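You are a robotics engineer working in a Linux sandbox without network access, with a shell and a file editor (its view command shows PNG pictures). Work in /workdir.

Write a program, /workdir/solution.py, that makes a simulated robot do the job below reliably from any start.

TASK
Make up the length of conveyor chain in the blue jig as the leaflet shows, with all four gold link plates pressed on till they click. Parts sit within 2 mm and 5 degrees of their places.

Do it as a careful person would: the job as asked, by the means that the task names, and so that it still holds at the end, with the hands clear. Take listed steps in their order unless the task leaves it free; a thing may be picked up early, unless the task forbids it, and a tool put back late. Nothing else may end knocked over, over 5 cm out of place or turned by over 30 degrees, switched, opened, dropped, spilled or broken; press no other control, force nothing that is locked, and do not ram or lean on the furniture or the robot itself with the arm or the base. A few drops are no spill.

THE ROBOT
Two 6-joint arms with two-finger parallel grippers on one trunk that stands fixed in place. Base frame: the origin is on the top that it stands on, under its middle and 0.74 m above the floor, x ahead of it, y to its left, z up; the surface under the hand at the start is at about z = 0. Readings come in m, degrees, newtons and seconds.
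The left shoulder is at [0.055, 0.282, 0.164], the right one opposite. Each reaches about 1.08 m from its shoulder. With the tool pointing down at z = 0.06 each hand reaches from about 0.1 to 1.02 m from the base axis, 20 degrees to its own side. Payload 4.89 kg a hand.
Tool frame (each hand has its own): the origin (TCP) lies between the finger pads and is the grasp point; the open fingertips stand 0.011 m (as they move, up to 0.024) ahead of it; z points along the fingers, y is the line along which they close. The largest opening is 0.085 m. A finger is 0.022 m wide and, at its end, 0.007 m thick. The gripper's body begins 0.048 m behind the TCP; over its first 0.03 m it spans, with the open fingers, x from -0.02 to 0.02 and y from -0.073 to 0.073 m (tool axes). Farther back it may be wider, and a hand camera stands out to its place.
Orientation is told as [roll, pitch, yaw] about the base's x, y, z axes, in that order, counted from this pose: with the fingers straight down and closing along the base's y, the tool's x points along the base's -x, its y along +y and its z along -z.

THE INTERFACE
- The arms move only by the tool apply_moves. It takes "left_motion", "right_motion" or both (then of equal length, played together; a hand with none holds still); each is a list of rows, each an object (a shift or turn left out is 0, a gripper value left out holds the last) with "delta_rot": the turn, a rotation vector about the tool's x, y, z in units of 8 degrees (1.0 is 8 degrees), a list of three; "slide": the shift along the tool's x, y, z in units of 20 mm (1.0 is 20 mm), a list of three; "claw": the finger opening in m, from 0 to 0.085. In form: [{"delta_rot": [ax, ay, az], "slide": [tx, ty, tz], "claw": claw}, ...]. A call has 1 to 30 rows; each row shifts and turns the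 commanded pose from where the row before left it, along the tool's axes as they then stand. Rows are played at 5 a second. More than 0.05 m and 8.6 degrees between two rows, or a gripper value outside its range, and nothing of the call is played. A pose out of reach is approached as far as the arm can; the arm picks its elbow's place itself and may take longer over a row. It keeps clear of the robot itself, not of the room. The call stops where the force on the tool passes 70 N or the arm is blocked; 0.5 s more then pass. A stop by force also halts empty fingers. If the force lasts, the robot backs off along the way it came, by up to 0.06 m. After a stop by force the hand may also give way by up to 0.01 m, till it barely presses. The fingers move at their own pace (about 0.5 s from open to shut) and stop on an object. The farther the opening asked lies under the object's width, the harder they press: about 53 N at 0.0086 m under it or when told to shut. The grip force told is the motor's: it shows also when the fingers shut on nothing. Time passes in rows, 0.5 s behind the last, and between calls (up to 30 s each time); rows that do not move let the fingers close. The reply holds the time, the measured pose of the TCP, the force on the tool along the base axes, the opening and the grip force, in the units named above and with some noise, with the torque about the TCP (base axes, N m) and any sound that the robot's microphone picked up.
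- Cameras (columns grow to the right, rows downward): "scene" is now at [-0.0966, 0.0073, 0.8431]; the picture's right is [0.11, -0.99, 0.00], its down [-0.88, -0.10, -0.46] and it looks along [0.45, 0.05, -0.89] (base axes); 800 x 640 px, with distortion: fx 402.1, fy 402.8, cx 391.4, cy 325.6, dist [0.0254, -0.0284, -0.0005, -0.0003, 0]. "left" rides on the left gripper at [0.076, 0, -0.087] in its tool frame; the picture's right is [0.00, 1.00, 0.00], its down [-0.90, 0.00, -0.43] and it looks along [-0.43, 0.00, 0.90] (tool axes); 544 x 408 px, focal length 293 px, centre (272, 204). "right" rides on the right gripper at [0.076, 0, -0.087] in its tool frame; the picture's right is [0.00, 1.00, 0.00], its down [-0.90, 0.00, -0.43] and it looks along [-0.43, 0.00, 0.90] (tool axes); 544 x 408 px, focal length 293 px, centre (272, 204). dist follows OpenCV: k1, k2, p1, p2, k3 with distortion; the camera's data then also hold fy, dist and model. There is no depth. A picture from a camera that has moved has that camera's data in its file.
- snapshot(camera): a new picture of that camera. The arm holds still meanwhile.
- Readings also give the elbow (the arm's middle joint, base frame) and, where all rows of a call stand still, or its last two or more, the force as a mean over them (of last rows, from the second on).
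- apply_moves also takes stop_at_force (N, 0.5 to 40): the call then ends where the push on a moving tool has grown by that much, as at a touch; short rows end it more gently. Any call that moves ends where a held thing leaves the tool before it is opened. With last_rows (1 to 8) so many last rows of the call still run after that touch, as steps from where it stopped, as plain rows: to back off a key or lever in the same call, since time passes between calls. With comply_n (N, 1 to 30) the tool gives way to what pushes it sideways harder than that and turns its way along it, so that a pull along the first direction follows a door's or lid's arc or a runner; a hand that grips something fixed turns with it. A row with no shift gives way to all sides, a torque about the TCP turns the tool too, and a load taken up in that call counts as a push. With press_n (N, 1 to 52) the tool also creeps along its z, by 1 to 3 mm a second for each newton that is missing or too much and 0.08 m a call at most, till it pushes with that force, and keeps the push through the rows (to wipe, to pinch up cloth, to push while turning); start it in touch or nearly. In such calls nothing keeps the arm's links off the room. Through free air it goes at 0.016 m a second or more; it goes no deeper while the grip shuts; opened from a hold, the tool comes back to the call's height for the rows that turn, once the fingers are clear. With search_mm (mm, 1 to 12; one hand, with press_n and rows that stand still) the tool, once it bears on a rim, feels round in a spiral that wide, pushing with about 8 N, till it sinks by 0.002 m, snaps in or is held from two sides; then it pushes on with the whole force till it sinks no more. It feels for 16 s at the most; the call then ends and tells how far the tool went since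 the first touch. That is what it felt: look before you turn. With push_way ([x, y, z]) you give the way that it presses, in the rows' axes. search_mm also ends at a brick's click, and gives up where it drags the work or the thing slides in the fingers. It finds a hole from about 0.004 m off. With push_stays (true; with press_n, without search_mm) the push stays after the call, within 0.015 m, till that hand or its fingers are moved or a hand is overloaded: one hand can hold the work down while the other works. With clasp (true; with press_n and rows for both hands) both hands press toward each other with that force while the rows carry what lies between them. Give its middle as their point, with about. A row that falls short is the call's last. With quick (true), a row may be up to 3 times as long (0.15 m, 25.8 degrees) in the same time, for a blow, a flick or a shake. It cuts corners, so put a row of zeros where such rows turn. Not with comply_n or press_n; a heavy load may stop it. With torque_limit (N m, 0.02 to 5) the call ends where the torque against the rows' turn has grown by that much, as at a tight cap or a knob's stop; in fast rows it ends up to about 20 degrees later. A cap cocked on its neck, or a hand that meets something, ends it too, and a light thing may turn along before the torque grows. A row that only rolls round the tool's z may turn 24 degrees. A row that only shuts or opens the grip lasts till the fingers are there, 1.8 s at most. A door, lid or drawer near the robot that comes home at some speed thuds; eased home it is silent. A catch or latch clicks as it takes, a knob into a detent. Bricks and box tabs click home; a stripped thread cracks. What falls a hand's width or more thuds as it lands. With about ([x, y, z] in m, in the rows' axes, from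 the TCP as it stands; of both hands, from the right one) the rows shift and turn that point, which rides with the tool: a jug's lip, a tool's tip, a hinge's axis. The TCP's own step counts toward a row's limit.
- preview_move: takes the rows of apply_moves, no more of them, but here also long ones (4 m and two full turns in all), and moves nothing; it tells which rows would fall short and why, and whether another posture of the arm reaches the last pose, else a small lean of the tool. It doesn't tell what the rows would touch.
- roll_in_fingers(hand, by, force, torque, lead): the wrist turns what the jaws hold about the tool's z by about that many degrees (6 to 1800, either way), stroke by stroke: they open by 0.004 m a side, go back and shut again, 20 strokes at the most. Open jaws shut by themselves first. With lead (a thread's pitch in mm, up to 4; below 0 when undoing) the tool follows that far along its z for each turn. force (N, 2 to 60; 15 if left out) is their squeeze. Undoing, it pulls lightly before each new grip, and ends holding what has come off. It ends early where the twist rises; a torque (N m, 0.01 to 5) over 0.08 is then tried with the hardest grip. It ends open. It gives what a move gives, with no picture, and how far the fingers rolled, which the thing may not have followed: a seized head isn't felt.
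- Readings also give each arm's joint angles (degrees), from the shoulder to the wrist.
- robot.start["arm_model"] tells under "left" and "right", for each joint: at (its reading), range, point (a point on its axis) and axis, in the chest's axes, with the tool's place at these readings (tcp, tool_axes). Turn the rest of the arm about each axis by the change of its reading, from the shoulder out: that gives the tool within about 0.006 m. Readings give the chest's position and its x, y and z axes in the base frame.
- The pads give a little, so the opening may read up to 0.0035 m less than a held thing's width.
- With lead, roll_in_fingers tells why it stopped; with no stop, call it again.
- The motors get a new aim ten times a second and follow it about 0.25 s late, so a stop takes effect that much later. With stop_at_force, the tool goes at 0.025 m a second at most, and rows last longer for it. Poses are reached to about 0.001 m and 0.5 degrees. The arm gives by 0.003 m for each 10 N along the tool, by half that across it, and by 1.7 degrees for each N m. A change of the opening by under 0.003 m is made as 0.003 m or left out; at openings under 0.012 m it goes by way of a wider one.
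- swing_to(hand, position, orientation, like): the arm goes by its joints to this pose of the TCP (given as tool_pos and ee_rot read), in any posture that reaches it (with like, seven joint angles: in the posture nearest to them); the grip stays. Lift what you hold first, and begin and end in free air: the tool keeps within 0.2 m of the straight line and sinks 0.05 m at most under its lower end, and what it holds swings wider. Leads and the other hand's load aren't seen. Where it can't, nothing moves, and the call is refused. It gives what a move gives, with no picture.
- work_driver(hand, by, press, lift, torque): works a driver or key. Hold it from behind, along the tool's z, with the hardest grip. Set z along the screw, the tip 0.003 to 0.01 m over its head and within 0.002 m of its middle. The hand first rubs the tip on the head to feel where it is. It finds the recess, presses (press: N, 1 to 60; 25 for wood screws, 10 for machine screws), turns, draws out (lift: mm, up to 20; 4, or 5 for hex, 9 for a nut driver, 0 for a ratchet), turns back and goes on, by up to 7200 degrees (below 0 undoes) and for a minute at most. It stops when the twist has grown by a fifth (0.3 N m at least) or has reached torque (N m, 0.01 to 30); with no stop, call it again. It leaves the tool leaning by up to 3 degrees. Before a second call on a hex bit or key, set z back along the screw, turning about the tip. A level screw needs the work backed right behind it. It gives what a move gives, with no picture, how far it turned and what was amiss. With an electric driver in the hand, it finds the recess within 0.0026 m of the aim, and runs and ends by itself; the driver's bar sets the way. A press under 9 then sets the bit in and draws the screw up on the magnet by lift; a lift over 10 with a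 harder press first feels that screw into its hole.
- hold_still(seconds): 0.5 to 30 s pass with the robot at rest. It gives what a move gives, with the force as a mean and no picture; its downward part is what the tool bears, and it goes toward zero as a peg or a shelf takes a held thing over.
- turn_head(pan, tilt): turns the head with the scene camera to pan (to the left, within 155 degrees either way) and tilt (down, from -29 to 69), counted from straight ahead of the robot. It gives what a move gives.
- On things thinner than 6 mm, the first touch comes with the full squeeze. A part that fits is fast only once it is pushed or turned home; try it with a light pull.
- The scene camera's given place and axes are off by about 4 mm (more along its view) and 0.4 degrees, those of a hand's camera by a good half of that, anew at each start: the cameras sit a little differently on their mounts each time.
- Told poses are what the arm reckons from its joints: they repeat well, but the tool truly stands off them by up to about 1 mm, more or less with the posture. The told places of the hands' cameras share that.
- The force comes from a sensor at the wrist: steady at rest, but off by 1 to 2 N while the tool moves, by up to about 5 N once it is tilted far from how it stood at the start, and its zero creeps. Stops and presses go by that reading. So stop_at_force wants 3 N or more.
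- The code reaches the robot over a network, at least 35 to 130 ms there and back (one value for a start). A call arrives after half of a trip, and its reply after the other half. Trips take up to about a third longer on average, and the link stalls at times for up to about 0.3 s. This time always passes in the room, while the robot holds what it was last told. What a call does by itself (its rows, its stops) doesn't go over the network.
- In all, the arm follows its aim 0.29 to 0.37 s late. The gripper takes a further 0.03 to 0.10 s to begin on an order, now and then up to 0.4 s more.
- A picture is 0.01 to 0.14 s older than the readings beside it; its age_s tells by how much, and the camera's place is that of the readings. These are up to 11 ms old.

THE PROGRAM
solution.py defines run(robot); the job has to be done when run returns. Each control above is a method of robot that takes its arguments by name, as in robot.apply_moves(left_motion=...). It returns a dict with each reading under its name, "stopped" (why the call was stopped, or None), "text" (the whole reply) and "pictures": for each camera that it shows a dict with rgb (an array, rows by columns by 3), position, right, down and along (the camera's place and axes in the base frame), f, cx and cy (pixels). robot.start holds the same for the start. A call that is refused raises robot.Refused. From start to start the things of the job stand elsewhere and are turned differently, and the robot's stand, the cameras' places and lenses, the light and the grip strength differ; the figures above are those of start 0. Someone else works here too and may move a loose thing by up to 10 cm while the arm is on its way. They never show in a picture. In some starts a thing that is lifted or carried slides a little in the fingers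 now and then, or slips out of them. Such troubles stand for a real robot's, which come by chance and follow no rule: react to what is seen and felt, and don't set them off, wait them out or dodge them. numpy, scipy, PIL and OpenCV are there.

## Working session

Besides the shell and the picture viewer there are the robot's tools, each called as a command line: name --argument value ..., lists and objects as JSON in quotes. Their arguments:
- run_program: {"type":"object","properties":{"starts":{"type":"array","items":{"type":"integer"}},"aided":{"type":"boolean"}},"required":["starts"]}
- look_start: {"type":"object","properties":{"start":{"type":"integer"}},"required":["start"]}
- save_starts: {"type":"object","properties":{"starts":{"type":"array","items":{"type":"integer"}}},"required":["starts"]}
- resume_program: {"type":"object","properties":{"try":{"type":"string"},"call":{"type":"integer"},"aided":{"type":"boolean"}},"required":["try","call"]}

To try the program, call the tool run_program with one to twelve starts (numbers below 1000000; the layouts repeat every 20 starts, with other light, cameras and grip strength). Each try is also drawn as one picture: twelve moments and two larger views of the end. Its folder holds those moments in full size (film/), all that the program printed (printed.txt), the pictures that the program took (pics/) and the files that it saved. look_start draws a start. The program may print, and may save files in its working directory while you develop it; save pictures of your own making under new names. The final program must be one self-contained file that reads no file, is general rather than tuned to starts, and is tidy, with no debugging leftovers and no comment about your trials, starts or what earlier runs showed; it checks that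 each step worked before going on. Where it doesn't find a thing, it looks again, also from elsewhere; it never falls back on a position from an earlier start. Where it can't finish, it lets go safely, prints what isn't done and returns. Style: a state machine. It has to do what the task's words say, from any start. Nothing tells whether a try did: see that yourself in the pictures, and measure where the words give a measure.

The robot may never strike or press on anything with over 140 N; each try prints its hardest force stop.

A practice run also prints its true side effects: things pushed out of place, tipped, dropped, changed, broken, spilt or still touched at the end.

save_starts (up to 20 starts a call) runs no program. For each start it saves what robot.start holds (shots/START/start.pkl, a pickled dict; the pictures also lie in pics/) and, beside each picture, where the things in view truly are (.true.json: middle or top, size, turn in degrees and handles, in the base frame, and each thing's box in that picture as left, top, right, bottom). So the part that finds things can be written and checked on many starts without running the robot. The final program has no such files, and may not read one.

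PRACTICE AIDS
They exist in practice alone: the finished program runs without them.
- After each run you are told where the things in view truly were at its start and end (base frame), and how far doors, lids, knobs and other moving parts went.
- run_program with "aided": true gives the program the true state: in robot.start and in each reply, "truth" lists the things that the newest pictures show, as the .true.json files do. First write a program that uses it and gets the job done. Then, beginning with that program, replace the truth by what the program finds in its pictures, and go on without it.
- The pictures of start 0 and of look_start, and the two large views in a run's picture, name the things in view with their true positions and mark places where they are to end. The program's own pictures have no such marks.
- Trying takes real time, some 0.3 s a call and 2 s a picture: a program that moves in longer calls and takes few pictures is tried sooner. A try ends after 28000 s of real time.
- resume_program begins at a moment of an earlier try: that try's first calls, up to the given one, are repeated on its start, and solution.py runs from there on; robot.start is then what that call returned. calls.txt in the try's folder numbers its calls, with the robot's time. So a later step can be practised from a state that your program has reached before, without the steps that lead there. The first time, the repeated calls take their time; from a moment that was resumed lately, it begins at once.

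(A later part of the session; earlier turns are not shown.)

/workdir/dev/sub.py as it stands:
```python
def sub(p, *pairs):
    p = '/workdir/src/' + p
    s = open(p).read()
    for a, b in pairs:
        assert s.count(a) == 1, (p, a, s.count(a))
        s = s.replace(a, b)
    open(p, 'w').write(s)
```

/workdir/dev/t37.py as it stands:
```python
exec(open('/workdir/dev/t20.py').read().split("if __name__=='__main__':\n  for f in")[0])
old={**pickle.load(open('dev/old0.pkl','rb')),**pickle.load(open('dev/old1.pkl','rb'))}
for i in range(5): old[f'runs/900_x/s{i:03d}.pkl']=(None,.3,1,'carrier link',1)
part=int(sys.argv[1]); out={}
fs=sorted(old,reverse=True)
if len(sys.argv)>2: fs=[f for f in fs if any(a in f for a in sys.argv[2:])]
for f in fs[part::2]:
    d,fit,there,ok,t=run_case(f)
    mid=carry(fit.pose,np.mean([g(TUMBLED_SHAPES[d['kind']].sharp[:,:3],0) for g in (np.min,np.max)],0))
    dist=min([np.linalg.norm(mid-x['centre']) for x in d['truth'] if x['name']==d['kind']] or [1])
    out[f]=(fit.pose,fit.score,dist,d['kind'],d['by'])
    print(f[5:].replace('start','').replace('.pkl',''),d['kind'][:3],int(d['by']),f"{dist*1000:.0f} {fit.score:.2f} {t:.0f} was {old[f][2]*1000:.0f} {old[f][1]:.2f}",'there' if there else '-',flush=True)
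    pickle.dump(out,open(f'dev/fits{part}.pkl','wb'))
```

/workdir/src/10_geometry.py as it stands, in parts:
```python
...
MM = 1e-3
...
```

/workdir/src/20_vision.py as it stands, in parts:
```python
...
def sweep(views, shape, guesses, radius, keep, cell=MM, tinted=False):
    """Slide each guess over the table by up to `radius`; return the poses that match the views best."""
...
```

```bash
cd /workdir; cat src/60_measure.py; cat src/20_vision.py
```

```text
# ---------------------------------------------------------------------------------- measuring

CLEAR, SURE, FAIR, FAINT = 0.72, 0.62, 0.52, 0.42


def best_of(fits):
    return max(fits, key=lambda fit: fit.score, default=Fit(np.eye(4), 0.0, 0))


def jolts(steps, sizes):
    """Small changes of pose: each of the six steps (mm and degrees) by itself, at these sizes either way."""
    return [twist(sign * size * step) for step in np.diag(steps) if step.any() for size in sizes for sign in (-1, 1)]


def shaken(fit, refit, shakes):
    """Shake a fit out of a false match, for as long as fitting anew from close by improves it."""
    while True:
        better = best_of([fit, *(refit(fit.pose @ shake) for shake in shakes)])
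        if better.score < fit.score + 0.02:
            return better
        fit = better


def find_jig(table):
    return best_of(table.view.fit(JIG, guess, (10, 10, 0.5, 0.2, 0.2, 3)) for guess in table.jig_guesses())


def sight_jig(view, guess):
    """The jig's pose in one close view, for a camera whose mount is known only roughly."""
    def refit(pose):
        return view.fit(JIG, pose, (5, 5, 5, 2, 2, 2))

    starts = [guess @ twist((0, 0, dz, 0, 0, turn)) for dz in (0, -3, 3) for turn in (0, -1, 1)]
    fit = best_of(refit(pose) for start in starts for pose in sweep([view], JIG, [start], 0.02, 1))
    return shaken(fit, refit, jolts((2, 0, 0, 0, 0, 0), (1, 2, 3)) + jolts((0, 2, 3, 1.5, 1, 1), (1,)))


def agree(sightings, mount, jig):
    """The camera's mount and the jig's pose that suit all sightings (view, fit) best, and the pixels
    by which these still differ."""
    level = frame((*jig[:2, 3], 0), (0, 0, yaw_of(jig)))
    points = [view.outline(JIG, fit.pose)[0] for view, fit in sightings]
    pixels = [view.project(carry(fit.pose, own)) for (view, fit), own in zip(sightings, points)]

    def misfit(step):
        misses = [0.15 * step / (3, 3, 3, 0.4, 0.4, 0.4, 50, 50, 1, 0.2, 0.2, 10)]
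        for (view, _), own, seen in zip(sightings, points, pixels):
            view.pose = view.tool @ mount @ twist(step[:6])
            misses.append((view.project(carry(level @ twist(step[6:]), own)) - seen).ravel() / len(own) ** 0.5)
        return np.concatenate(misses)

    step = least_squares(misfit, np.zeros(12), diff_step=1e-4, x_scale=1.0).x
    return mount @ twist(step[:6]), level @ twist(step[6:]), np.linalg.norm(misfit(step)) / len(sightings) ** 0.5


def calibrate(cell, arm, jig):
    """Look at the jig from all round, and solve for its pose and for where the camera truly sits."""
    stations = [jig @ frame((along, 0, HOVER), (0, lean, 90 + turn)) @ FINGERS_DOWN
                for along, turn, lean in ((0, 0, 0), (0, 0, -30), (0.1, 90, 0), (-0.1, -90, 0), (0, 180, 0))]
    sightings = []
    for station in sorted(stations, key=lambda pose: -arm.inward * arm.roll(pose)):
        if cell.travel(arm, station, claw=0.085):
            view = arm.look()
            sightings.append((view, sight_jig(view, jig)))
    for _ in range(3):
        least = max(SURE, best_of(fit for _, fit in sightings).score - 0.11)
        clear = [(view, fit) for view, fit in sightings if fit.score > least]
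        if len(clear) < 3:
            raise Setback(f"the {arm.hand} camera did not get a clear sight of the jig")
        mount, jig, discord = agree(clear, arm.mount, jig)
        print("calib", arm.hand, untwist(inverse(arm.mount) @ mount), jig[:3, 3] / MM, f"{yaw_of(jig):.2f} {discord:.2f}", np.array([fit.score for _, fit in sightings]))  # DBG
        for view, _ in sightings:
            view.pose = view.tool @ mount
        sightings = [(view, view.fit(JIG, jig, (2, 2, 2, 1, 1, 1))) for view, _ in sightings]
    for view, fit in sightings:  # DBG
        dbg("jig", view, JIG, fit, jig)  # DBG
    if discord > 1:
        raise Setback(f"the {arm.hand} camera's sights of the jig do not agree")
    arm.mount, arm.jig = mount, jig


LYING_FLAT = (3, 3, 0.5, 0.2, 0.2, 6)
LYING_ANYHOW = (8, 8, 8, 15, 15, 15)
ATTITUDES = {"carrier link": 3000, "pin link": 2000, "roller link": 1500, "link plate": 1000}


def shape_of(kind, pose):
    return (SHAPES if tilt_of(pose) < 20 else TUMBLED_SHAPES)[kind]


def facing(kind, pose, way=UP):
    """Of the poses in which a part looks the same, the one with its top most nearly this way."""
    if kind in THICKNESS and pose[:3, 2] @ way < 0:
        pose = pose @ frame((0, 0, THICKNESS[kind]), (180, 0, 0))
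    return pose @ HALF_TURN if kind != "carrier link" and pose[2, 1] < -0.1 else pose


def weighed(view, kind, fit, floor):
    """The fit, marked down as far as the part would be out of sight. It is void where it would be
    sunk in the table, a carrier link without its fork, or an upright roller link that is seen through."""
    shape, eye = shape_of(kind, fit.pose), carry(inverse(fit.pose), view.eye)
    exposed = fit.count / max(np.sum(~shape.hides(shape.edges(eye)[0], eye)), 1)
    sunk = carry(fit.pose, TUMBLED_SHAPES[kind].sharp[:, :3])[:, 2].min() < floor - 0.004
    forkless = kind == "carrier link" and view.judge(shape_of("pin link", fit.pose), fit.pose).score > fit.score + 0.17
    hollow = kind == "roller link" and tilt_of(fit.pose) < 8 and view.sees_through(shape, fit.pose)
    return Fit(fit.pose, 0.0 if sunk or forkless or hollow else fit.score * min(exposed / 0.7, 1.0), fit.count)


def find_flat(view, kind, lead, floor):
    """The best fit of a part that stands upright on the table, or of a link plate on its rest."""
    turns = range(0, 360 if kind == "carrier link" else 180, 6)
    levels = (REST_TOP, 0) if kind == "link plate" else (0,)
    guesses = [frame((*lead.spot, floor + level), (0, 0, turn)) for level in levels for turn in turns]
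    return best_of(weighed(view, kind, view.fit(SHAPES[kind], guess, LYING_FLAT), floor)
                   for guess in sweep([view], SHAPES[kind], guesses, lead.radius, 6))


def borne_out(views, kind, guess, floor):
    """Fit one pose to all views; the view that likes it least gives the score."""
    guess = facing(kind, guess)
    pose = views[0].fit(shape_of(kind, guess), guess, LYING_ANYHOW, reaches=(6, 4, 3, 2, 1.5), also=views[1:]).pose
    if any(view.off_colour(SHAPES[kind], pose) for view in views):
        return Fit(pose, 0.0, 0)
    fits = [view.fit(shape_of(kind, pose), pose, (0.3, 0.3, 0.1, 0.1, 0.1, 0.1), reaches=(1.5,)) for view in views]
    score = min(weighed(view, kind, fit, floor).score for view, fit in zip(views, fits))
    return Fit(facing(kind, pose), score, sum(fit.count for fit in fits))


def tumbled_guesses(views, kind, lead, floor, levels):
    """Batches of poses in which a part may lie: first at rest on the table, then at rest on the jig
    or the plate rest, then in random attitudes with its lowest point near one of the levels."""
    shape, chance = TUMBLED_SHAPES[kind], np.random.default_rng()
    middle = shape.core.mean(0)

    def laid(level, up, turn):
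        return frame((0, 0, floor + level), (0, 0, turn)) @ resting(kind, up)

    def likely(poses, keep):
        poses = [shifted(pose, *(lead.spot - carry(pose, middle)[:2])) for pose in poses]
        return sweep(views, shape, poses, lead.radius, keep, 2 * MM, tinted=True)

    for level, up in product((0, REST_TOP), [UP, *TUMBLES[kind]]):
        yield likely([laid(level, up, turn) for turn in range(0, 360, 5)], 8)
    for level in levels:
        poses = [laid(level + chance.uniform(-0.008, 0.008), unit(chance.normal(size=3)), chance.uniform(0, 360))
                 for _ in range(ATTITUDES[kind])]
        for spread in (8, 4):
            poses = [pose @ frame(middle) @ twist(spread * chance.normal(0, (0.4, 0.4, 0.4, 1, 1, 1))) @ frame(-middle)
                     for pose in likely(poses, 16) for _ in range(30)]
        yield likely(poses, 12)


def find_anyhow(views, kind, lead, floor, levels, hunches, taken):
    """The best fit of a part that lies near the lead in any way at all, but not in a seat that is `taken`.
    A plate fits as well with its pins hidden behind it, so the side that explains more edges is taken."""
    def refit(pose):
        fit = borne_out(views, kind, pose, floor)
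        return replace(fit, score=0.0) if any(near(fit.pose[:3, 3], seat[:3, 3], 0.003) for seat in taken) else fit

    best, tried = best_of([]), []
    for guesses in chain(([hunch] for hunch in hunches), tumbled_guesses(views, kind, lead, floor, levels)):
        fit = best_of(map(refit, guesses))
        if fit.score > 0.38 and not any(alike(fit.pose, pose, 0.002, 4) for pose in tried):
            tried.append(fit.pose)
            fit = shaken(fit, refit, jolts((5, 5, 5, 8, 8, 8), (1, 2)))
        best = best_of([best, fit])
        if best.score > CLEAR:
            break
    if SHAPES[kind].colour != "steel":
        return best
    pins_reversed = refit(best.pose @ frame((0, 0, PLATE_THICK), (0, 180, 0)))
    return max(best, pins_reversed, key=lambda fit: (fit.score - 0.4) * fit.count)


def find_in_hand(view, kind, grip, held):
    """How a part sits in the fingers; it may have slid or swung between the pads."""
    pads = view.tool @ frame((0, 0, fingertip_reach(grip.width) - 0.008))
    shape, slack = SHAPES[kind], (2, 0.5, 2, 0.5, 4, 2)
    fit = view.fit(shape, view.tool @ held, slack, pads)
    if fit.score < 0.7:
        slides = [pads @ twist((dx, 0, dz, 0, swing, 0)) @ inverse(pads) @ view.tool @ held
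                  for dx, dz, swing in product((-6, -3, 0, 3, 6), (-3, 0, 3, 6, 9), (-16, -8, 0, 8, 16))]
        rough = sorted((view.fit(shape, guess, slack, pads, (4,)) for guess in slides), key=lambda fit: -fit.score)
        fit = best_of([fit] + [view.fit(shape, guess.pose, slack, pads) for guess in rough[:6]])
    return fit

# ---------------------------------------------------------------------------------- vision

GAMMA = 2.2
NUDGE = 0.01
LAYER = 6 * MM
INNER = 0.3


def as_shown(light):
    return 255 * np.maximum(light, 0) ** (1 / GAMMA)


@dataclass
class Fit:
    pose: np.ndarray
    score: float
    count: int


class View:
    """One picture with its camera; `screens` lists (shape, pose) of things that block the sight."""

    def __init__(self, picture, screens=()):
        u, _, vt = np.linalg.svd(np.array([picture[k] for k in ("right", "down", "along")]).T)
        self.pose = frame(picture["position"])
        self.pose[:3, :3] = u @ vt
        self.tool = None
        self.focal = np.array([picture["f"], picture.get("fy", picture["f"])])
        self.centre = np.array([picture["cx"], picture["cy"]]) - 0.5
        self.dist = np.array(picture.get("dist", np.zeros(5)), float)
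        self.screens = list(screens)
        self.light = cv2.GaussianBlur((picture["rgb"].astype(np.float32) / 255) ** GAMMA, (0, 0), 0.7)
        self.image = as_shown(self.light)
        self.size = np.array(self.image.shape[1::-1])
        grain = np.median(np.linalg.norm(np.diff(self.image, axis=1), axis=2))
        self.faint = 1.5 + 2.0 * grain

    @property
    def eye(self):
        return self.pose[:3, 3]

    def project(self, points):
        local = carry(inverse(self.pose), points)
        depth = np.maximum(local[..., 2], 0.01)
        x, y = local[..., 0] / depth, local[..., 1] / depth
        k1, k2, p1, p2, k3 = self.dist
        r = np.minimum(x * x + y * y, 2.2)
        gain = 1 + r * (k1 + r * (k2 + r * k3))
        bent = np.stack([x * gain + 2 * p1 * x * y + p2 * (r + 2 * x * x),
                         y * gain + 2 * p2 * x * y + p1 * (r + 2 * y * y)], -1)
        return bent * self.focal + self.centre

    def dropped(self, points, z):
        """Where the sight lines through the points meet the level z."""
        rays = points - self.eye
        return self.eye + rays * ((z - self.eye[2]) / np.minimum(rays[..., 2:], -1e-6))

    def sample(self, pixels):
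        pixels = pixels.astype(np.float32)
        return cv2.remap(self.light, pixels[..., 0], pixels[..., 1], cv2.INTER_CUBIC,
                         borderMode=cv2.BORDER_REPLICATE)

    def shows(self, points, screens=()):
        pixels = self.project(points)
        seen = ((pixels > 3) & (pixels < self.size - 4)).all(1)
        for shape, pose in [*screens, *self.screens]:
            back = inverse(pose)
            seen[seen] = ~shape.hides(carry(back, points[seen]), carry(back, self.eye))
        return seen

    def outline(self, shape, pose):
        """The shape's edges that this camera can see: points and tangents in the shape's frame."""
        points, tangents = shape.edges(carry(inverse(pose), self.eye))
        seen = self.shows(carry(pose, points), [(shape, pose)])
        return points[seen], tangents[seen]

    def edges_near(self, pose, points, tangents, reach):
        """For each edge point: its pixel, its normal, and the offset and strength of the colour
        step that is found along that normal."""
        pixels = self.project(carry(pose, points))
        normals = unit(self.project(carry(pose, points + 0.1 * MM * tangents)) - pixels)[:, ::-1] * (1, -1)
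        offsets = np.arange(-reach - 1, reach + 1.01, 0.25)
        profile = self.sample(pixels[:, None] + normals[:, None] * offsets[:, None])
        step = np.linalg.norm(profile[:, 4:] - profile[:, :-4], axis=2)
        before, here, after = step[:, :-2], step[:, 1:-1], step[:, 2:]
        offsets = offsets[3:-3]
        shown = as_shown(profile)
        peaks = np.linalg.norm(shown[:, 5:-1] - shown[:, 1:-5], axis=2) * ((here > before) & (here >= after))
        merit = np.minimum(peaks, 3 * self.faint) * (1 + 0.002 * peaks) * np.exp(-(offsets / reach) ** 2)
        best = np.arange(len(points)), merit.argmax(1)
        bend = np.minimum(before[best] - 2 * here[best] + after[best], -1e-9)
        fine = 0.125 * np.clip((before[best] - after[best]) / bend, -1, 1)
        return pixels, normals, offsets[best[1]] + fine, peaks[best]

    def support(self, pose, points, tangents):
        """How well the picture bears out each of these edge points, from 0 to 1."""
        _, _, offsets, strength = self.edges_near(pose, points, tangents, 1.5)
        return np.clip(strength / self.faint - 0.7, 0, 1) * np.exp(-(offsets / 0.9) ** 2)

    def judge(self, shape, pose):
        """The share of the shape's visible edges that the picture bears out. Within the silhouette of
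        a black thing, edges hardly show and count for little."""
        points, tangents = self.outline(shape, pose)
        if len(points) < 20:
            return Fit(pose, 0.0, len(points))
        weights = np.ones(len(points))
        if shape.colour == "black":
            eye = carry(inverse(pose), self.eye)
            behind, aside = points + 0.06 * unit(points - eye), 1.2 * MM * unit(np.cross(tangents, points - eye))
            weights[shape.hides(behind + aside, eye) & shape.hides(behind - aside, eye)] = INNER
        return Fit(pose, float(np.average(self.support(pose, points, tangents), weights=weights)), len(points))

    def pulls(self, shape, pose, nudged, reach):
        """How far each visible edge point lies off the picture's edge, how much that is to be
        trusted, and how fast it moves toward it as the pose is nudged."""
        points, tangents = self.outline(shape, pose)
        if len(points) < 20:
            return np.zeros(0), np.zeros(0), np.zeros((0, 6))
        pixels, normals, offsets, strength = self.edges_near(pose, points, tangents, reach)
        slopes = [((self.project(carry(other, points)) - pixels) * normals).sum(1) / NUDGE for other in nudged]
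        return offsets, np.clip(strength / self.faint - 0.7, 0, 1), np.stack(slopes, 1)

    def fit(self, shape, guess, slack, about=None, reaches=(5, 3, 2, 1.5), also=()):
        """Pull the shape onto the edges of this picture, and of the views in `also`. `slack` is how
        far the pose may be expected to differ from the guess, in mm and degrees along and about the
        axes of the frame `about`, which are the base's axes at the guess unless given."""
        about = frame(guess[:3, 3]) if about is None else about
        local = inverse(about) @ guess
        views, step, slack = [self, *also], np.zeros(6), np.asarray(slack, float)
        for reach in reaches:
            pose, *nudged = (about @ twist(step + nudge) @ local for nudge in NUDGE * np.eye(7, 6, -1))
            pulls = [view.pulls(shape, pose, nudged, reach) for view in views]
            offsets, trust, slopes = map(np.concatenate, zip(*pulls))
            change = np.zeros(6)
            for scale in reach * np.array([1.0, 0.6, 0.4, 0.3, 0.25]):
                weight = trust / (1 + ((offsets - slopes @ change) / scale) ** 2) ** 2
                change = np.linalg.solve(slopes.T @ (slopes * weight[:, None]) + np.diag(slack ** -2),
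                                         slopes.T @ (weight * offsets) - step / slack ** 2)
            step += change
        return min((view.judge(shape, about @ twist(step) @ local) for view in views), key=lambda fit: fit.score)

    @cached_property
    def colours(self):
        """For each colour of part, where the picture shows it. Gold is yellower than wood ever is; steel
        is not as blue as the jig, and colder than the wood or, where it mirrors that, darker."""
        (red, green, blue), value = cv2.split(self.image + 6), self.image.max(2)
        value, warmth = value / np.percentile(value, 70), np.log(red / blue / np.percentile(red / blue, 85))
        return {"gold": opened(green > 1.73 * blue, 3), "black": value < 0.65,
                "steel": (warmth > -0.95) & ((warmth < -0.15) | (value < 0.7)) & (value > 0.45)}

    def off_colour(self, shape, pose):
        """Whether much of the shape lies where the picture has another colour."""
        points = carry(pose, shape.core)
        columns, rows = self.project(points[self.shows(points)]).round().astype(int).T
        return grown(self.colours[shape.colour], 5)[rows, columns].sum() < 0.6 * len(rows)

    @cached_property
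    def screened(self):
        """Where the picture shows those screens that stand higher than the jig's base."""
        pixels = np.dstack(np.meshgrid(*(np.arange(1.5, size, 4) for size in self.size)))
        ahead = carry(self.pose, np.dstack([(pixels - self.centre) / self.focal, np.ones(pixels.shape[:2])]))
        free = self.shows(self.dropped(ahead, JIG_TOP + MM).reshape(-1, 3)).reshape(pixels.shape[:2])
        return cv2.resize(np.float32(~free), self.size) > 0.5

    @cached_property
    def known_edges(self):
        """The screens' visible edges: points and tangents in the base frame."""
        return self.outline(Group(self.screens), np.eye(4))

    def sees_through(self, shape, pose):
        """Whether the picture shows known edges that the shape would hide at this pose."""
        (points, tangents), back = self.known_edges, inverse(pose)
        hidden = shape.hides(carry(back, points), carry(back, self.eye))
        if not hidden.any():
            return False
        return self.support(np.eye(4), points[hidden], tangents[hidden]).sum() > 0.35 * hidden.sum() + 8

    @cached_property
    def fresh_edges(self):
        """The picture's edges, but for those of the screens, as complex numbers of twice their angle."""
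        gy, gx = np.gradient(self.image, axis=(0, 1))
        edges = ((gx + 1j * gy) ** 2).sum(2)
        edges *= np.tanh(np.sqrt(np.abs(edges)) / (1.7 * self.faint)) ** 2 / np.maximum(np.abs(edges), 1e-6)
        points, tangents = self.known_edges
        strokes = np.stack([self.project(points + reach * tangents) for reach in (-2 * MM, 2 * MM)], 1)
        known = cv2.polylines(np.zeros(edges.shape, np.uint8), strokes.round().astype(np.int32), False, 1, 3)
        return edges * (known == 0)

    def slider(self, values, middle, reach, span, cell):
        """A function that sums the pixels' weighted values over some points, as these slide over the table
        by up to `reach` cells. The picture is laid flat at several levels, and each point reads its own."""
        x, y = np.meshgrid(*(centre + np.arange(-reach - span, reach + span + 1) * cell for centre in middle[:2]))
        blur = 0.8 * cell * self.focal[0] / np.linalg.norm(middle - self.eye)
        values = cv2.GaussianBlur(np.float32(np.dstack([values.real, values.imag])), (0, 0), blur)

        @cache
        def windows(level):
            pixels = self.project(np.dstack([x, y, np.full_like(x, level)])).astype(np.float32)
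            flat = cv2.remap(values, pixels, None, cv2.INTER_LINEAR).view(np.complex64)[..., 0]
            return np.lib.stride_tricks.sliding_window_view(flat, (2 * reach + 1,) * 2)

        def slide(spots, weights):
            levels, weights = np.round(spots[:, 2] / LAYER) * LAYER, weights.astype(np.complex64)
            cells = np.round((self.dropped(spots, levels[:, None]) - middle)[:, :2] / cell).astype(int) + span
            columns, rows = np.clip(cells, 0, 2 * span).T
            return sum(np.tensordot(weights[at], windows(level)[rows[at], columns[at]], 1).real
                       for level in np.unique(levels) for at in [levels == level])

        return slide

    def matcher(self, shape, middle, reach, cell, tinted):
        """A function that tells how well a pose matches as it slides over the table: by its edges and,
        if `tinted`, by its colour too."""
        grid = middle, reach, int(np.linalg.norm(shape.sharp[:, :3], axis=1).max() * 2 / cell) + 8, cell
        likely = grown(self.colours[shape.colour], 5) if shape.colour in ("gold", "black") else 1
        by_edges = self.slider(self.fresh_edges * (0.25 + 0.75 * likely), *grid)
        by_colour = tinted and self.slider(self.colours[shape.colour] * (1 - 0.5 * self.screened), *grid)

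        def match(pose):
            eye = carry(inverse(pose), self.eye)
            points, tangents = (part[::round(cell / MM)] for part in shape.edges(eye))
            seen = ~shape.hides(points, eye)
            spots, ahead = carry(pose, points[seen]), carry(pose, points[seen] + MM * tangents[seen])
            weights = -(unit(self.project(ahead) - self.project(spots)) @ (1, -1j)) ** 2
            found = by_edges(spots, weights / (len(spots) + 10 * MM / cell))
            if tinted:
                found += by_colour(carry(pose, shape.core), np.full(len(shape.core), 1 / len(shape.core)))
            return found

        return match


def distinct(poses, distance, angle, keep):
    """The first so many of the poses that are not alike."""
    kept = []
    for pose in poses:
        if len(kept) == keep:
            break
        if not any(alike(pose, other, distance, angle) for other in kept):
            kept.append(pose)
    return kept


def sweep(views, shape, guesses, radius, keep, cell=MM, tinted=False):
    """Slide each guess over the table by up to `radius`; return the poses that match the views best."""
    reach, found = int(radius / cell), []
    matchers = [view.matcher(shape, guesses[0][:3, 3], reach, cell, tinted) for view in views]
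    for guess in guesses:
        match = sum(matcher(guess) for matcher in matchers)
        for _ in range(2):
            _, value, _, (column, row) = cv2.minMaxLoc(match)
            found.append((value, shifted(guess, (column - reach) * cell, (row - reach) * cell)))
            cv2.circle(match, (column, row), round(6 * MM / cell), -1.0, -1)
    found.sort(key=lambda item: -item[0])
    return distinct((pose for _, pose in found), 4 * cell, 12 * cell / MM, keep)
```

```bash
cd /workdir; cat src/70_job.py
```

```text
# ---------------------------------------------------------------------------------- the job

SETBACKS_PER_PART = 14
TRIES_PER_GRIP = 3
PRESS_LIMIT = 50
WIDE_OPEN = 0.085
FULL_SQUEEZE = 0.02
WIDE_SEARCH = 0.08
SCAN_SPOTS = ((0.25, -0.35), (0.5, -0.3), (0.3, 0.0), (0.5, 0.3), (0.25, 0.35))


class Job:
    """The state machine: each state is a method that returns the next state, or None at the end.
    A state that meets trouble raises a Setback, which leads to `recover`."""

    def __init__(self, robot):
        self.robot = robot
        self.cell = Cell(robot)
        self.seats = seats_in_order()
        self.seat = self.seats[0]
        self.arm = self.cell.arms[0]
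        self.jig = self.table = self.table_before = None
        self.scanned = self.wrong_way_up = False
        self.leads, self.hunches, self.last_seen, self.misses, self.eyes, self.fumbles = [], [], [], [], [], []
        self.lead = self.sight = self.part = self.plan = self.held = self.goal = self.let_go_at = self.came_from = None
        self.tries = 0

    def run(self):
        state = self.rise
        while state:
            if state.__name__ in ("locate", "survey"):  # DBG
                print(f"[{self.arm.reply['time']}] {state.__name__} {self.seat}")  # DBG
            try:
                state = state()
            except (Setback, self.robot.Refused) as trouble:
                self.note(trouble)
                beyond = self.seat.setbacks - SETBACKS_PER_PART
                state = self.recover if beyond < 3 else self.let_go if beyond == 3 else None
        missing = ", ".join(str(seat) for seat in self.seats if not seat.filled)
        print(f"Not done: {missing}" if missing else "The chain is made up, with all four plates clicked on.")

    # helpers

    @property
    def floor(self):
        """The table's height as the arm in use reckons it."""
        return self.arm.jig[2, 3]

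    @property
    def spent(self):
        return self.seat.setbacks >= SETBACKS_PER_PART

    @property
    def assembly(self):
        """The jig with the parts that are in it."""
        parts = [(SHAPES[seat.kind], seat.pose(np.eye(4))) for seat in self.seats if seat.filled]
        return Group([(JIG, np.eye(4)), *parts])

    def holding(self):
        return self.held is not None and self.arm.squeeze > 10 and self.arm.opening > 0.004

    def by_the_jig(self, spot, reach):
        return (np.abs(carry(inverse(self.jig), (*spot, 0))[:2]) < np.add((0.16, 0.03), reach)).all()

    def hidden(self, spot, eye):
        """The share of the ground round the spot that the jig and the chain hide from this eye."""
        if self.jig is None or not self.by_the_jig(spot, 0.06):
            return 0
        ground = [(*spot + offset, 0.018) for offset in product((-0.015, 0, 0.015), repeat=2)]
        return self.assembly.hides(carry(inverse(self.jig), ground), carry(inverse(self.jig), eye)).mean()

    def note(self, trouble):
        print(f"{self.seat}: {trouble}")
        self.seat.setbacks += 1

    def miss(self, why, weight=0.5):
        """A setback that counts against the lead in hand."""
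        self.misses.append((self.lead.spot, weight))
        return Setback(why)

    def hover(self, spot, height, arms):
        """Bring one of these hands over the spot, by preference to a side that it has not looked from
        and from which the chain is not in the way."""
        options = []
        for arm, turn, lean in product(arms, range(-135, 136, 45), (0, -15, 15, -30, 30)):
            pose = tool_pose((*spot, 0.015), arm.heading(spot) + turn, lean) @ frame((-0.025, 0, 0.015 - height))
            eye = (pose @ arm.mount)[:3, 3]
            stale = sum(near(eye, former, 0.09) for former in self.eyes)
            cost = abs(lean) / 30 + 2 * stale + 8 * self.hidden(spot, eye) + self.cell.effort(arm, [pose])
            options.append((cost, arm, pose))
        for _, self.arm, pose in sorted(options, key=lambda option: option[0])[:12]:
            if self.cell.travel(self.arm, pose, claw=WIDE_OPEN):
                return True
        return False

    def look_at_lead(self, arms):
        if not self.hover(self.lead.spot, 0.11, arms):
            raise self.miss("no hand has room to look there")
        view = self.arm.look([(self.assembly, self.arm.jig)])
        self.eyes.append(view.eye)
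        return view

    def go_over_seat(self, hold):
        """Bring the hand over the seat, whichever way round has room, for this pose of it on the part."""
        arm, seat = self.arm, self.seat
        for self.goal in sorted(seat.poses(arm.jig), key=lambda pose: self.cell.effort(arm, [pose @ hold])):
            if self.cell.travel(arm, shifted(self.goal @ hold, dz=CARRY - seat.z), [self.goal @ hold]):
                return
        raise Setback("the hand has no room over the jig")

    def jig_in(self, view, part):
        """The jig's pose as this view shows it round the seat, with the part in front of it."""
        jig, around = self.arm.jig, frame(self.seat.pose(self.arm.jig)[:3, 3])
        view.screens.append((SHAPES[self.seat.kind], part))
        fit = view.fit(self.assembly, jig, (1.5, 1.5, 0.7, 0.3, 0.3, 0.3), around, (3, 2, 1.5, 1.5))
        dbg("seat", view, self.assembly, fit)  # DBG
        print("  seat off", untwist(inverse(self.goal) @ fit.pose @ inverse(jig) @ self.goal))  # DBG
        view.screens.pop()
        return fit.pose if fit.score > FAIR else jig

    def clear_off(self):
        self.arm.go(at_height(self.arm.aim, max(self.arm.aim[2, 3], HOVER + 0.012)), pace=0.02)

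    # getting ready

    def rise(self):
        for self.arm in self.cell.arms:
            self.arm.go(at_height(self.arm.aim, max(self.arm.aim[2, 3], 0.34)), within=0.008)
        return self.survey

    def survey(self):
        """See with the scene camera where things lie; a part that was let go is looked for first."""
        self.robot.turn_head(pan=0, tilt=66)
        self.cell.park_both()
        self.table = TableMap(View(self.robot.snapshot(camera="scene")["pictures"]["scene"]), self.cell.spheres())
        self.cell.solids, self.scanned = self.table.solids(), False
        if self.jig is None:
            fit = find_jig(self.table)
            if fit.score < SURE:
                return self.scan
            self.jig = fit.pose
        self.leads, self.hunches = self.table.leads(self.jig), list(self.last_seen)
        if self.let_go_at is not None:
            self.hunches += [Lead(spot, self.seat.kind, np.linalg.norm(spot - self.let_go_at) * 7 - 2.5, 0.045)
                             for spot in self.table.newcomers(self.table_before, self.assembly, self.jig)]
            self.hunches.append(Lead(self.let_go_at, self.seat.kind, -1.5, WIDE_SEARCH))
        print([(l.kind[:3], *np.round(l.spot * 1000).astype(int).tolist(), l.doubt) for l in self.leads + self.hunches])  # DBG
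        return self.calibrate

    def scan(self):
        """Look over the table with the hand cameras, for what the scene camera has not shown."""
        self.scanned = True
        tables = [TableMap(self.arm.look(), self.cell.spheres())
                  for spot in SCAN_SPOTS if self.hover(np.array(spot), 0.33, self.cell.arms)]
        if self.jig is None:
            fit = best_of(find_jig(table) for table in tables)
            if fit.score < FAIR:
                raise Setback("the jig is not to be seen")
            self.jig = fit.pose
            return self.survey
        self.hunches += [replace(lead, doubt=lead.doubt + 1) for table in tables for lead in table.leads(self.jig)
                         if self.cell.gap_to_solids(np.array([(*lead.spot, 0.02, 0.04)])) > 0]
        self.hunches += [Lead(carry(self.jig, (x, 0.014, 0))[:2], self.seat.kind, 1.5, WIDE_SEARCH)
                         for x in (-0.13, 0, 0.13)]
        print([(l.kind[:3], *np.round(l.spot * 1000).astype(int).tolist(), l.doubt) for l in self.leads + self.hunches])  # DBG
        return self.choose

    def calibrate(self):
        for self.arm in self.cell.arms[::-1]:
            if self.arm.jig is None:
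                calibrate(self.cell, self.arm, self.jig)
        return self.choose

    # finding a part and taking it

    def choose(self):
        self.seat = next((seat for seat in self.seats if not seat.filled), self.seats[-1])
        if self.seat.filled:
            return self.finish
        kind, home = self.seat.kind, self.seat.pose(self.jig)[:2, 3]

        def doubt(lead):
            missed = sum(weight for spot, weight in self.misses if near(spot, lead.spot, 0.03))
            return lead.doubt + (lead.kind != kind) + missed + np.linalg.norm(lead.spot - home)

        leads = [lead for lead in self.leads + self.hunches if SHAPES[lead.kind].colour == SHAPES[kind].colour]
        self.lead = min(leads, key=doubt, default=None)
        if not self.scanned and (self.lead is None or doubt(self.lead) > 2):
            return self.scan
        if self.lead is None:
            raise Setback("no such part is to be seen")
        return self.locate

    def locate(self):
        self.sight = self.look_at_lead(self.cell.arms)
        fit = find_flat(self.sight, self.seat.kind, self.lead, self.floor)
        dbg("locate", self.sight, SHAPES[self.seat.kind], fit)  # DBG
        self.part = fit.pose
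        return self.approach if fit.score > CLEAR and not self.by_the_jig(self.part[:2, 3], 0.035) else self.search

    def search(self):
        """Look from a second side, for a part that may have tumbled or come to rest on something.
        Where top and bottom look alike, it is taken to have toppled away from where it came from."""
        arm, kind, lead = self.arm, self.seat.kind, self.lead
        views = [self.sight, self.look_at_lead([arm])]
        seats = [seat for seat in self.seats if seat.kind == kind and not seat.filled]
        vacant = [seat.pose(arm.jig) for seat in seats]
        hunches = [pose for pose in vacant if near(pose[:2, 3], lead.spot, lead.radius)] + [self.part]
        levels = (0, 0.016, 0.032, 0.046) if self.by_the_jig(lead.spot, lead.radius) else (0, 0.016)
        taken = [seat.pose(arm.jig) for seat in self.seats if seat.filled]
        fit = find_anyhow(views, kind, lead, self.floor, levels, hunches, taken)
        dump(self, views, hunches, len(levels) > 2, fit)  # DBG
        for view in views:  # DBG
            dbg("search", view, shape_of(kind, fit.pose), fit)  # DBG
        if fit.score < max(SURE - 0.025 * self.seat.setbacks, FAIR):
            raise self.miss("it does not lie where it seemed to", 1)
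        away = 0 * UP if self.came_from is None else unit((carry(fit.pose, 0.014 * UP) - self.came_from) * (1, 1, 0))
        self.part = facing(kind, fit.pose, UP + 0.7 * away)
        for seat in seats:
            if seat.holds(self.part, arm.jig) and not self.wrong_way_up:
                self.seat = seat
                return self.return_to_seat
        return self.approach

    def approach(self):
        kind, spot = self.seat.kind, self.part[:2, 3]
        self.leads = [lead for lead in self.leads if lead is not self.lead and not near(lead.spot, spot, 0.025)]
        self.lead = Lead(spot, kind)
        self.last_seen = [self.lead]
        self.seat.trodden.append(self.part)
        planner = Planner(self.cell, self.table, self.assembly, self.arm.jig, self.seat, self.part,
                          self.wrong_way_up, self.fumbles)
        for self.plan in planner.plans():
            self.arm, grasp = self.plan.arm, self.part @ self.plan.grip.hold
            if self.cell.travel(self.arm, over(self.arm, grasp), [grasp], claw=WIDE_OPEN):
                break
        else:
            self.fumbles = []
            raise self.miss("no hand has room to take it")
        self.fumbles.append(grasp)
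        print(f"  grip {self.plan.cost:.1f}", self.arm.hand, round(self.plan.grip.width, 4), round(180 - tilt_of(grasp)), None if self.plan.landing is None else (self.plan.landing[:3, 3], round(tilt_of(self.plan.landing)), round(180 - tilt_of(self.plan.landing @ self.plan.grip.hold))))  # DBG
        view, shape = self.arm.look([(self.assembly, self.arm.jig)]), shape_of(kind, self.part)
        slack = LYING_FLAT if tilt_of(self.part) < 1.5 else (3, 3, 0.5, 0.7, 0.7, 3)
        guesses = [self.part, *sweep([view], shape, [self.part], 0.006, 2)]
        fit = best_of(view.fit(shape, guess, slack) for guess in guesses)
        dbg("approach", view, shape, fit, self.part)  # DBG
        if fit.score < FAIR:
            raise self.miss("it is no longer where it was")
        self.part = fit.pose
        return self.pick if self.plan.drag is None else self.drag

    def drag(self):
        arm, touch = self.arm, self.part @ self.plan.grip.hold
        arm.grip(0)
        if arm.lower(touch, [0.008]) or not arm.lower(touch, [-0.015], pace=0.002):
            raise self.miss("the fingertips did not come down on it")
        print("  touched", untwist(inverse(touch) @ arm.pose), arm.force)  # DBG
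        arm.drag(self.plan.drag)
        print("  dragged", untwist(inverse(touch) @ arm.pose), arm.force)  # DBG
        self.clear_off()
        self.lead, self.eyes = Lead(self.lead.spot + self.plan.drag[:2] / 2, self.seat.kind, radius=0.045), []
        self.note("drawn aside, to be taken from there")
        return self.finish if self.spent else self.locate

    def pick(self):
        arm, grip, kind = self.arm, self.plan.grip, self.seat.kind
        grasp = self.part @ grip.hold
        start, way = arm.aim[2, 3] - grasp[2, 3], way_up(grasp)
        arm.grip(self.plan.opening)
        if arm.lower(grasp, (start - 0.008, start - 0.016, 0.004), way=way):
            raise self.miss("the fingers met something on the way down")
        last, pace = (-0.002 * (grip.width < 0.03), 0.001) if kind == "link plate" else (0, 0.002)
        for _ in range(2):
            arm.lower(grasp, [last], pace, touch=4, way=way)
            if arm.pose[2, 3] < grasp[2, 3] + 0.003:
                break
        else:
            raise self.miss("the fingers stopped short of it")
        arm.grip(max(grip.width - FULL_SQUEEZE, 0))
        print("  gripped", arm.opening, arm.squeeze, untwist(inverse(grasp) @ arm.pose))  # DBG
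        if abs(arm.opening + 0.001 - grip.width) > 0.004:
            raise self.miss("the fingers did not get hold of it")
        self.held, self.let_go_at, self.tries = inverse(grip.hold), None, 0
        self.table_before, self.came_from = self.table, self.part[:3, 3]
        self.hunches, self.last_seen, self.eyes, self.fumbles = [], [], [], []
        lowest = carry(self.part, TUMBLED_SHAPES[kind].sharp[:, :3])[:, 2].min()
        lift = max(CARRY - lowest, 0.02, 0 if self.plan.landing is None else SWING_HEIGHT - grasp[2, 3])
        arm.go(shifted(arm.aim, dz=lift), pace=0.02)
        return self.bring if self.plan.landing is None else self.set_down

    def set_down(self):
        arm, landing = self.arm, self.plan.landing
        tool = landing @ inverse(self.held)
        if not self.cell.travel(arm, at_height(tool, SWING_HEIGHT), [tool]):
            raise Setback("there is no room to set it down")
        arm.go(shifted(tool, dz=0.045))
        if not arm.lower(tool, [0.012]):
            arm.lower(tool, [-0.012], pace=0.002, touch=4)
        print("  landed", untwist(inverse(tool) @ arm.pose), arm.force)  # DBG
        self.held, self.let_go_at, self.came_from = None, landing[:2, 3], carry(landing, -0.1 * UP)
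        self.wrong_way_up &= tilt_of(landing) < 90
        arm.grip(self.plan.opening)
        arm.go(at_height(arm.aim, 0.12), pace=0.02)
        self.lead = Lead(landing[:2, 3], self.seat.kind)
        self.note("set down, to be taken anew")
        return self.finish if self.spent else self.locate

    # putting it in its seat

    def bring(self):
        self.go_over_seat(inverse(self.held))
        return self.align

    def align(self):
        """Measure the part in the fingers and the jig under it in one picture."""
        view = self.arm.look()
        fit = find_in_hand(view, self.seat.kind, self.plan.grip, self.held)
        dbg("held", view, SHAPES[self.seat.kind], fit, view.tool @ self.held)  # DBG
        if fit.score < FAINT:
            raise Setback("it is not to be made out in the fingers")
        self.held = inverse(view.tool) @ fit.pose
        self.goal = self.jig_in(view, fit.pose) @ inverse(self.arm.jig) @ self.goal
        return self.insert

    def insert(self):
        arm, seat = self.arm, self.seat
        home, arm.clicked = self.goal @ inverse(self.held), False
        pocket = seat.z == JIG_TOP
        mouth, near_enough = (0.007, 0.002) if pocket else (JIG_TOP + PIN_HEIGHT - seat.z, 0.003)
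        arm.go(shifted(home, dz=CARRY - seat.z))
        if arm.lower(home, (mouth + 0.009, mouth + 0.006, mouth + 0.003)):
            raise Setback("it met something on the way down")
        off = untwist(inverse(self.goal) @ arm.pose @ self.held)  # DBG
        arm.sink(home[2, 3] - 0.002, touch=10)
        print("  mouth", off[[0, 1, 3, 4, 5]], "down", untwist(inverse(self.goal) @ arm.pose @ self.held)[:3], arm.force)  # DBG
        if arm.pose[2, 3] - home[2, 3] > near_enough and not arm.clicked:
            arm.search()
            arm.sink(home[2, 3] - 0.003, touch=6)
            print("  search", untwist(inverse(self.goal) @ arm.pose @ self.held), arm.force)  # DBG
        seat.filled = seat.kind == "link plate" and arm.clicked
        if not seat.filled and (arm.pose[2, 3] - home[2, 3] > near_enough or not self.holding()):
            raise Setback("it did not go in")
        self.held, self.let_go_at = None, self.goal[:2, 3]
        arm.grip(self.plan.opening)
        if seat.kind == "link plate" and not seat.filled:
            arm.go(shifted(arm.aim, dz=0.014))
            return self.press
        self.clear_off()
        return self.tick_off if seat.filled else self.check

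    def return_to_seat(self):
        self.go_over_seat(PRESSING_HOLD)
        self.arm.clicked = False
        return self.press if self.seat.kind == "link plate" else self.check

    def check(self):
        """See that the part is home. Black edges show only faintly in the jig, so a roller link
        also has to hide what lies under it."""
        arm, seat, shape = self.arm, self.seat, SHAPES[self.seat.kind]
        arm.grip(WIDE_OPEN)
        view = arm.look()
        jig = self.jig_in(view, self.goal)
        view.screens.append((self.assembly, jig))
        fit = view.fit(shape, seat.pose(jig), (1, 1, 1, 1, 1, 2))
        dbg("placed", view, SHAPES[seat.kind], fit, seat.pose(jig))  # DBG
        if shape.colour == "black":
            there = fit.score > FAINT and not view.sees_through(shape, fit.pose)
        else:
            there = fit.score > SURE
        if not there or not seat.holds(fit.pose, jig):
            raise self.miss("it does not sit right")
        return self.tick_off

    def press(self):
        """Push the plate home with the fingertips, which pass on either side of the pins. A plate clicks
        on only one way up, and its faces look alike: one that stays silent is to be turned over."""
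        arm, seat = self.arm, self.seat
        top = max((self.goal @ PRESSING_HOLD @ turn for turn in (np.eye(4), HALF_TURN)),
                  key=lambda pose: pose[:3, 0] @ arm.aim[:3, 0])
        arm.go(at_height(top, arm.aim[2, 3]), claw=0.012)
        arm.lower(top, (0.009, 0.006, -0.004), pace=0.002)
        print("  touched", untwist(inverse(top) @ arm.pose), arm.force)  # DBG
        while not arm.clicked and arm.force[2] < PRESS_LIMIT and top[2, 3] - arm.aim[2, 3] < 0.028:
            if arm.move(shifted(arm.aim, dz=-0.003 if arm.force[2] < 35 else -0.002), pace=0.002):
                break
        print("  pressed", [int(arm.clicked)], untwist(inverse(top) @ arm.pose), arm.force, arm.opening, (arm.pose[2, 3] - arm.aim[2, 3]) / MM)  # DBG
        seat.filled, self.wrong_way_up = arm.clicked, not arm.clicked
        arm.move(shifted(top, dz=0.003))
        arm.grip(0.018)
        self.clear_off()
        if seat.filled:
            return self.tick_off
        self.note("it has not clicked")
        self.part = self.goal
        return self.finish if self.spent else self.approach

    def tick_off(self):
        self.seat.filled, self.let_go_at = True, None
        self.hunches, self.last_seen, self.misses, self.eyes = [], [], [], []
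        return self.choose

    # troubles and endings

    def recover(self):
        """Get the hand into free air, then carry on from wherever things stand."""
        arm = self.arm
        arm.play([{}])
        if self.holding():
            arm.go(shifted(arm.aim, dz=max(CARRY - (arm.aim @ self.held)[2, 3], 0)), pace=0.01)
            self.tries += 1
            once_more = self.plan.landing is None and self.tries < TRIES_PER_GRIP and not self.spent
            return self.bring if once_more else self.put_aside
        if self.held is not None:
            self.held, self.let_go_at = None, arm.pose[:2, 3]
            print("LOST at", arm.pose[:3, 3] / MM, arm.reply["time"])  # DBG
        if arm.aim[2, 3] < HOVER + 0.01:
            arm.grip(min(arm.opening + 0.008 * (arm.squeeze > 10), WIDE_OPEN))
            self.clear_off()
        if self.seat.filled:
            self.let_go_at = None
        return self.finish if self.spent else self.survey

    def put_aside(self):
        """Choose a free spot for the part in the fingers; each further try takes another."""
        arm, here, former = self.arm, self.lead.spot, self.plan.landing
        rest = resting(self.seat.kind, UP if former is None else former[2, :3])
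        spots = [spot for spot in self.table.free_spots if former is None or not near(spot, former[:2, 3], 0.05)]
        options = landings(self.cell, arm, arm.aim, inverse(self.held), rest, spots, self.table.clutter(here))
        self.plan.landing = next(options, frame((*here, self.floor)) @ rest)
        return self.set_down

    def let_go(self):
        """The last resort: put whatever is held down on what lies under it, and draw back."""
        if self.holding():
            self.arm.move(at_height(self.arm.aim, 0.0), pace=0.005, stop_at_force=4)
            self.held = None
            self.arm.grip(self.plan.opening)
        self.clear_off()
        return None

    def finish(self):
        self.cell.park_both()
        return None


def run(robot):
    import contextlib  # DBG
    with open("log.txt", "w") as log, contextlib.redirect_stdout(log):  # DBG
        Job(robot).run()  # DBG
    print("".join(l[:100].rstrip() + "\n" for l in open("log.txt") if not l.startswith(("  ", "[", "calib")))[-600:]); return  # DBG
    Job(robot).run()
```

```bash
cd /workdir; pkill -f dev/t37.py; cd dev; python - <<'E'
from sub import sub
sub('60_measure.py',('return sweep(views, shape, poses, lead.radius, keep, 2 * MM, tinted=True)','return sweep(views, shape, poses, lead.radius, keep, 2 * MM, tinted=shape.colour != "black")'))
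E
cd ..; cat dev/t20.py; cat dev/final.sh dev/build.sh dev/drop.sh dev/from.sh; cat dev/m_from.py dev/m_drop.py
```

```text
exec(open('/workdir/dev/t17.py').read().split("if __name__")[0])
import time
def views_of(d,asm):
    vs=[]
    for p,pose,tool in d['views']:
        v=View(p,[(asm,d['jig']),(finger_shape(.085),tool)]); v.pose,v.tool=pose,tool; vs.append(v)
    return vs
def run_case(f,plan=False):
    d=pickle.load(open(f,'rb')); seats=seats_in_order()
    asm=Group([(JIG,np.eye(4))]+[(SHAPES[s.kind],s.pose(np.eye(4))) for s,x in zip(seats,d['filled']) if x])
    t=time.time(); kind=d['kind']; lead=Lead(d['lead'][0],kind,0,d['lead'][1])
    fit=find_anyhow(views_of(d,asm),kind,lead,d['jig'][2,3],(0,.016,.032,.046)[:4 if d['by'] else 2],d['hunches'],[s.pose(d['jig']) for s,x in zip(seats,d['filled']) if x])
    mid=carry(fit.pose,np.mean([g(TUMBLED_SHAPES[kind].sharp[:,:3],0) for g in (np.min,np.max)],0))
    seated=[s.pose(d['jig'])[:2,3] for s,x in zip(seats,d['filled']) if x and s.kind==kind]
    tr=[x['centre'] for x in d['truth'] or [] if x['name']==kind and np.abs(np.subtract(x['centre'][:2],lead.spot)).max()<lead.radius and not any(near(x['centre'][:2],s,.003) for s in seated)]
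    ok=any(near(mid,c,.004) for c in tr)
    return d,fit,bool(tr),ok,time.time()-t
if __name__=='__main__':
  for f in sys.argv[2:]:
    d=pickle.load(open(f,'rb'))
    if d['kind'].startswith(sys.argv[1]) and d['truth']:
        d,fit,there,ok,t=run_case(f)
        print(f[5:].replace('start','').replace('.pkl',''),'there' if there else '-','OK' if ok else 'x',f"{fit.score:.2f} was {d['fit'][1]:.2f} {t:.0f}s",end=' | ',flush=True)
#!/bin/bash
cd /workdir; cat $(ls src/*.py | sort) | grep -v '# DBG$' | cat -s > /tmp/one.py
python - <<'P'
import re
text = "".join(open(f).read() for f in sorted(__import__("glob").glob("/workdir/src/*.py")))
text = "".join(l for l in text.splitlines(True) if not l.rstrip().endswith("# DBG"))
text = re.sub(r"\n+(# -{20,} )", r"\n\n\n\1", text)
open("/workdir/solution.py", "w").write(text)
P
python -m py_compile solution.py && wc -l solution.py
#!/bin/bash
# usage: build.sh [extra files...]
cd /workdir; cat $(ls src/*.py | sort) "$@" > solution.py; python -m py_compile solution.py && wc -l solution.py
#!/bin/bash
echo -e "\nSEED, RATE, OVER_JIG = $1, $2, $3" > /workdir/dev/params.py
/workdir/dev/build.sh dev/dbg.py dev/params.py dev/m_drop.py
#!/bin/bash
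# filled, seed, rate, over_jig
echo -e "\nFILLED, SEED, RATE, OVER_JIG = $1, $2, $3, $4\nJOB = lambda robot: DropJob(robot)" > /workdir/dev/params.py
/workdir/dev/build.sh dev/dbg.py dev/params.py dev/m_drop.py dev/m_from.py $5

def run(robot):
    import contextlib
    st = dict(robot.hold_still(seconds=0.5))
    st["arm_model"] = {"left": {"point": [[.06, .42, 0]]}, "right": {"point": [[.06, -.42, 0]]}}
    st["pictures"] = {h: robot.snapshot(camera=h)["pictures"][h] for h in ("left", "right", "scene")}
    robot.start = st
    job = JOB(robot)
    for seat in job.seats[:FILLED]:
        seat.filled = True
    plain, empty, G = calibrate, JIG, job.assembly
    G.sharp = empty.sharp

    def patched(cell, arm, jig):
        globals()["JIG"] = G
        try:
            plain(cell, arm, jig)
        finally:
            globals()["JIG"] = empty
    globals()["calibrate"] = patched
    with open("log.txt", "w") as log, contextlib.redirect_stdout(log):
        job.run()
    print("".join(l[:80].rstrip() + "\n" for l in open("log.txt") if not l.startswith(("  ", "[", "calib", "LOST")) and "test drop" not in l)[-700:])
    r = robot.snapshot(camera="scene")
    print([(t["name"][:6], t["centre"][1], t["tilt"]) for t in r.get("truth", []) if t["tilt"] > 3])

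class DropJob(Job):
    def __init__(self, robot):
        super().__init__(robot)
        self.rng = np.random.default_rng(int(abs(sum(robot.start["left_tool_pos"]) + robot.start["pictures"]["scene"]["f"]) * 1e4) + SEED)
        self.dropped = set()

    def bring(self):
        key = (self.seat.kind, self.seat.number)
        if key in self.dropped or self.rng.random() > RATE:
            self.dropped.add(key)
            return super().bring()
        self.dropped.add(key)
        r, arm = self.rng, self.arm
        for _ in range(20):
            if r.random() < OVER_JIG:
                part = arm.jig @ frame((r.uniform(-.19, .19), r.uniform(-.05, .08), CARRY - .002), (0, 0, r.uniform(0, 360)))
            else:
                spots = self.table.free_spots
                part = frame((*spots[r.integers(len(spots))], .08), (0, 0, r.uniform(0, 360))) @ frame(rpy=(r.choice([-1, 1]) * r.uniform(35, 65), r.uniform(-20, 20), 0))
            tool = part @ inverse(self.held)
            if arm.lowest(tool) > .058 and self.cell.crowding(arm, [tool]) < .1 and self.cell.travel(arm, tool):
                break
        print("  DROP", self.seat, (inverse(arm.jig) @ part)[:3, 3] / MM, round(tilt_of(part)))
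        arm.grip(.085)
        raise Setback("test drop")


def run(robot):
    import contextlib
    with open("log.txt", "w") as log, contextlib.redirect_stdout(log):
        DropJob(robot).run()
    print("".join(l[:80].rstrip() + "\n" for l in open("log.txt") if not l.startswith(("  ", "[", "calib", "LOST")) and "test drop" not in l)[-900:])
```

```bash
cd /workdir; dev/build.sh dev/dbg.py >/dev/null; head -12 dev/t17.py; cp dev/final_v2.py solution.py; F="039_7/s077 039_7/s070 039_7/s073 039_7/s105 039_7/s109 039_7/s121 039_7/s094 034_13/s145 034_13/s139 034_13/s072 034_13/s060 042_9/s058 036_13/s058 036_13/s054 036_2/s117 039_13/s064"; F=$(echo $F | sed 's/_/_start/g'); ls runs/039_start7 | head -3;  (timeout 560 python dev/t37.py 0 $F > dev/o1.txt &  timeout 560 python dev/t37.py 1 $F > dev/o2.txt; wait); cat dev/o1.txt dev/o2.txt
```

```text
exec(open('/workdir/dev/core.py').read())
from collections import Counter
class R: pass
def setup(run, n, scene):
    r=R(); r.start=pickle.load(open('/workdir/shots/0/start.pkl','rb'))
    d=pickle.load(open(f'/workdir/runs/{run}/s{n:03d}.pkl','rb'))
    cell=Cell(r)
    for a in cell.arms: a.jig=d['jig']; a.aim=a.parked(150); a.pan=150
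    table=TableMap(View(pic(f'/workdir/runs/{run}/pics/{scene}_scene.png')),np.vstack([MAST]+[a.body(a.aim,check=False) for a in cell.arms])+(0,0,0,.01))
    cell.solids=table.solids()
    seats=seats_in_order()
    asm=Group([(JIG,np.eye(4))]+[(SHAPES[s.kind],s.pose(np.eye(4))) for s,f in zip(seats,d['filled']) if f])
calls.txt
d001_jig.jpg
d002_jig.jpg
042_9/s058 rol 1 0 0.69 161 was 0 0.69 there
039_7/s109 rol 0 2 0.71 116 was 2 0.71 there
039_7/s094 rol 0 127 0.29 120 was 128 0.34 -
039_7/s121 rol 0 1 0.72 10 was 1 0.72 there
039_7/s105 rol 1 2 0.70 174 was 2 0.70 there
039_7/s077 rol 1 16 0.36 294 was 1 0.71 there
```

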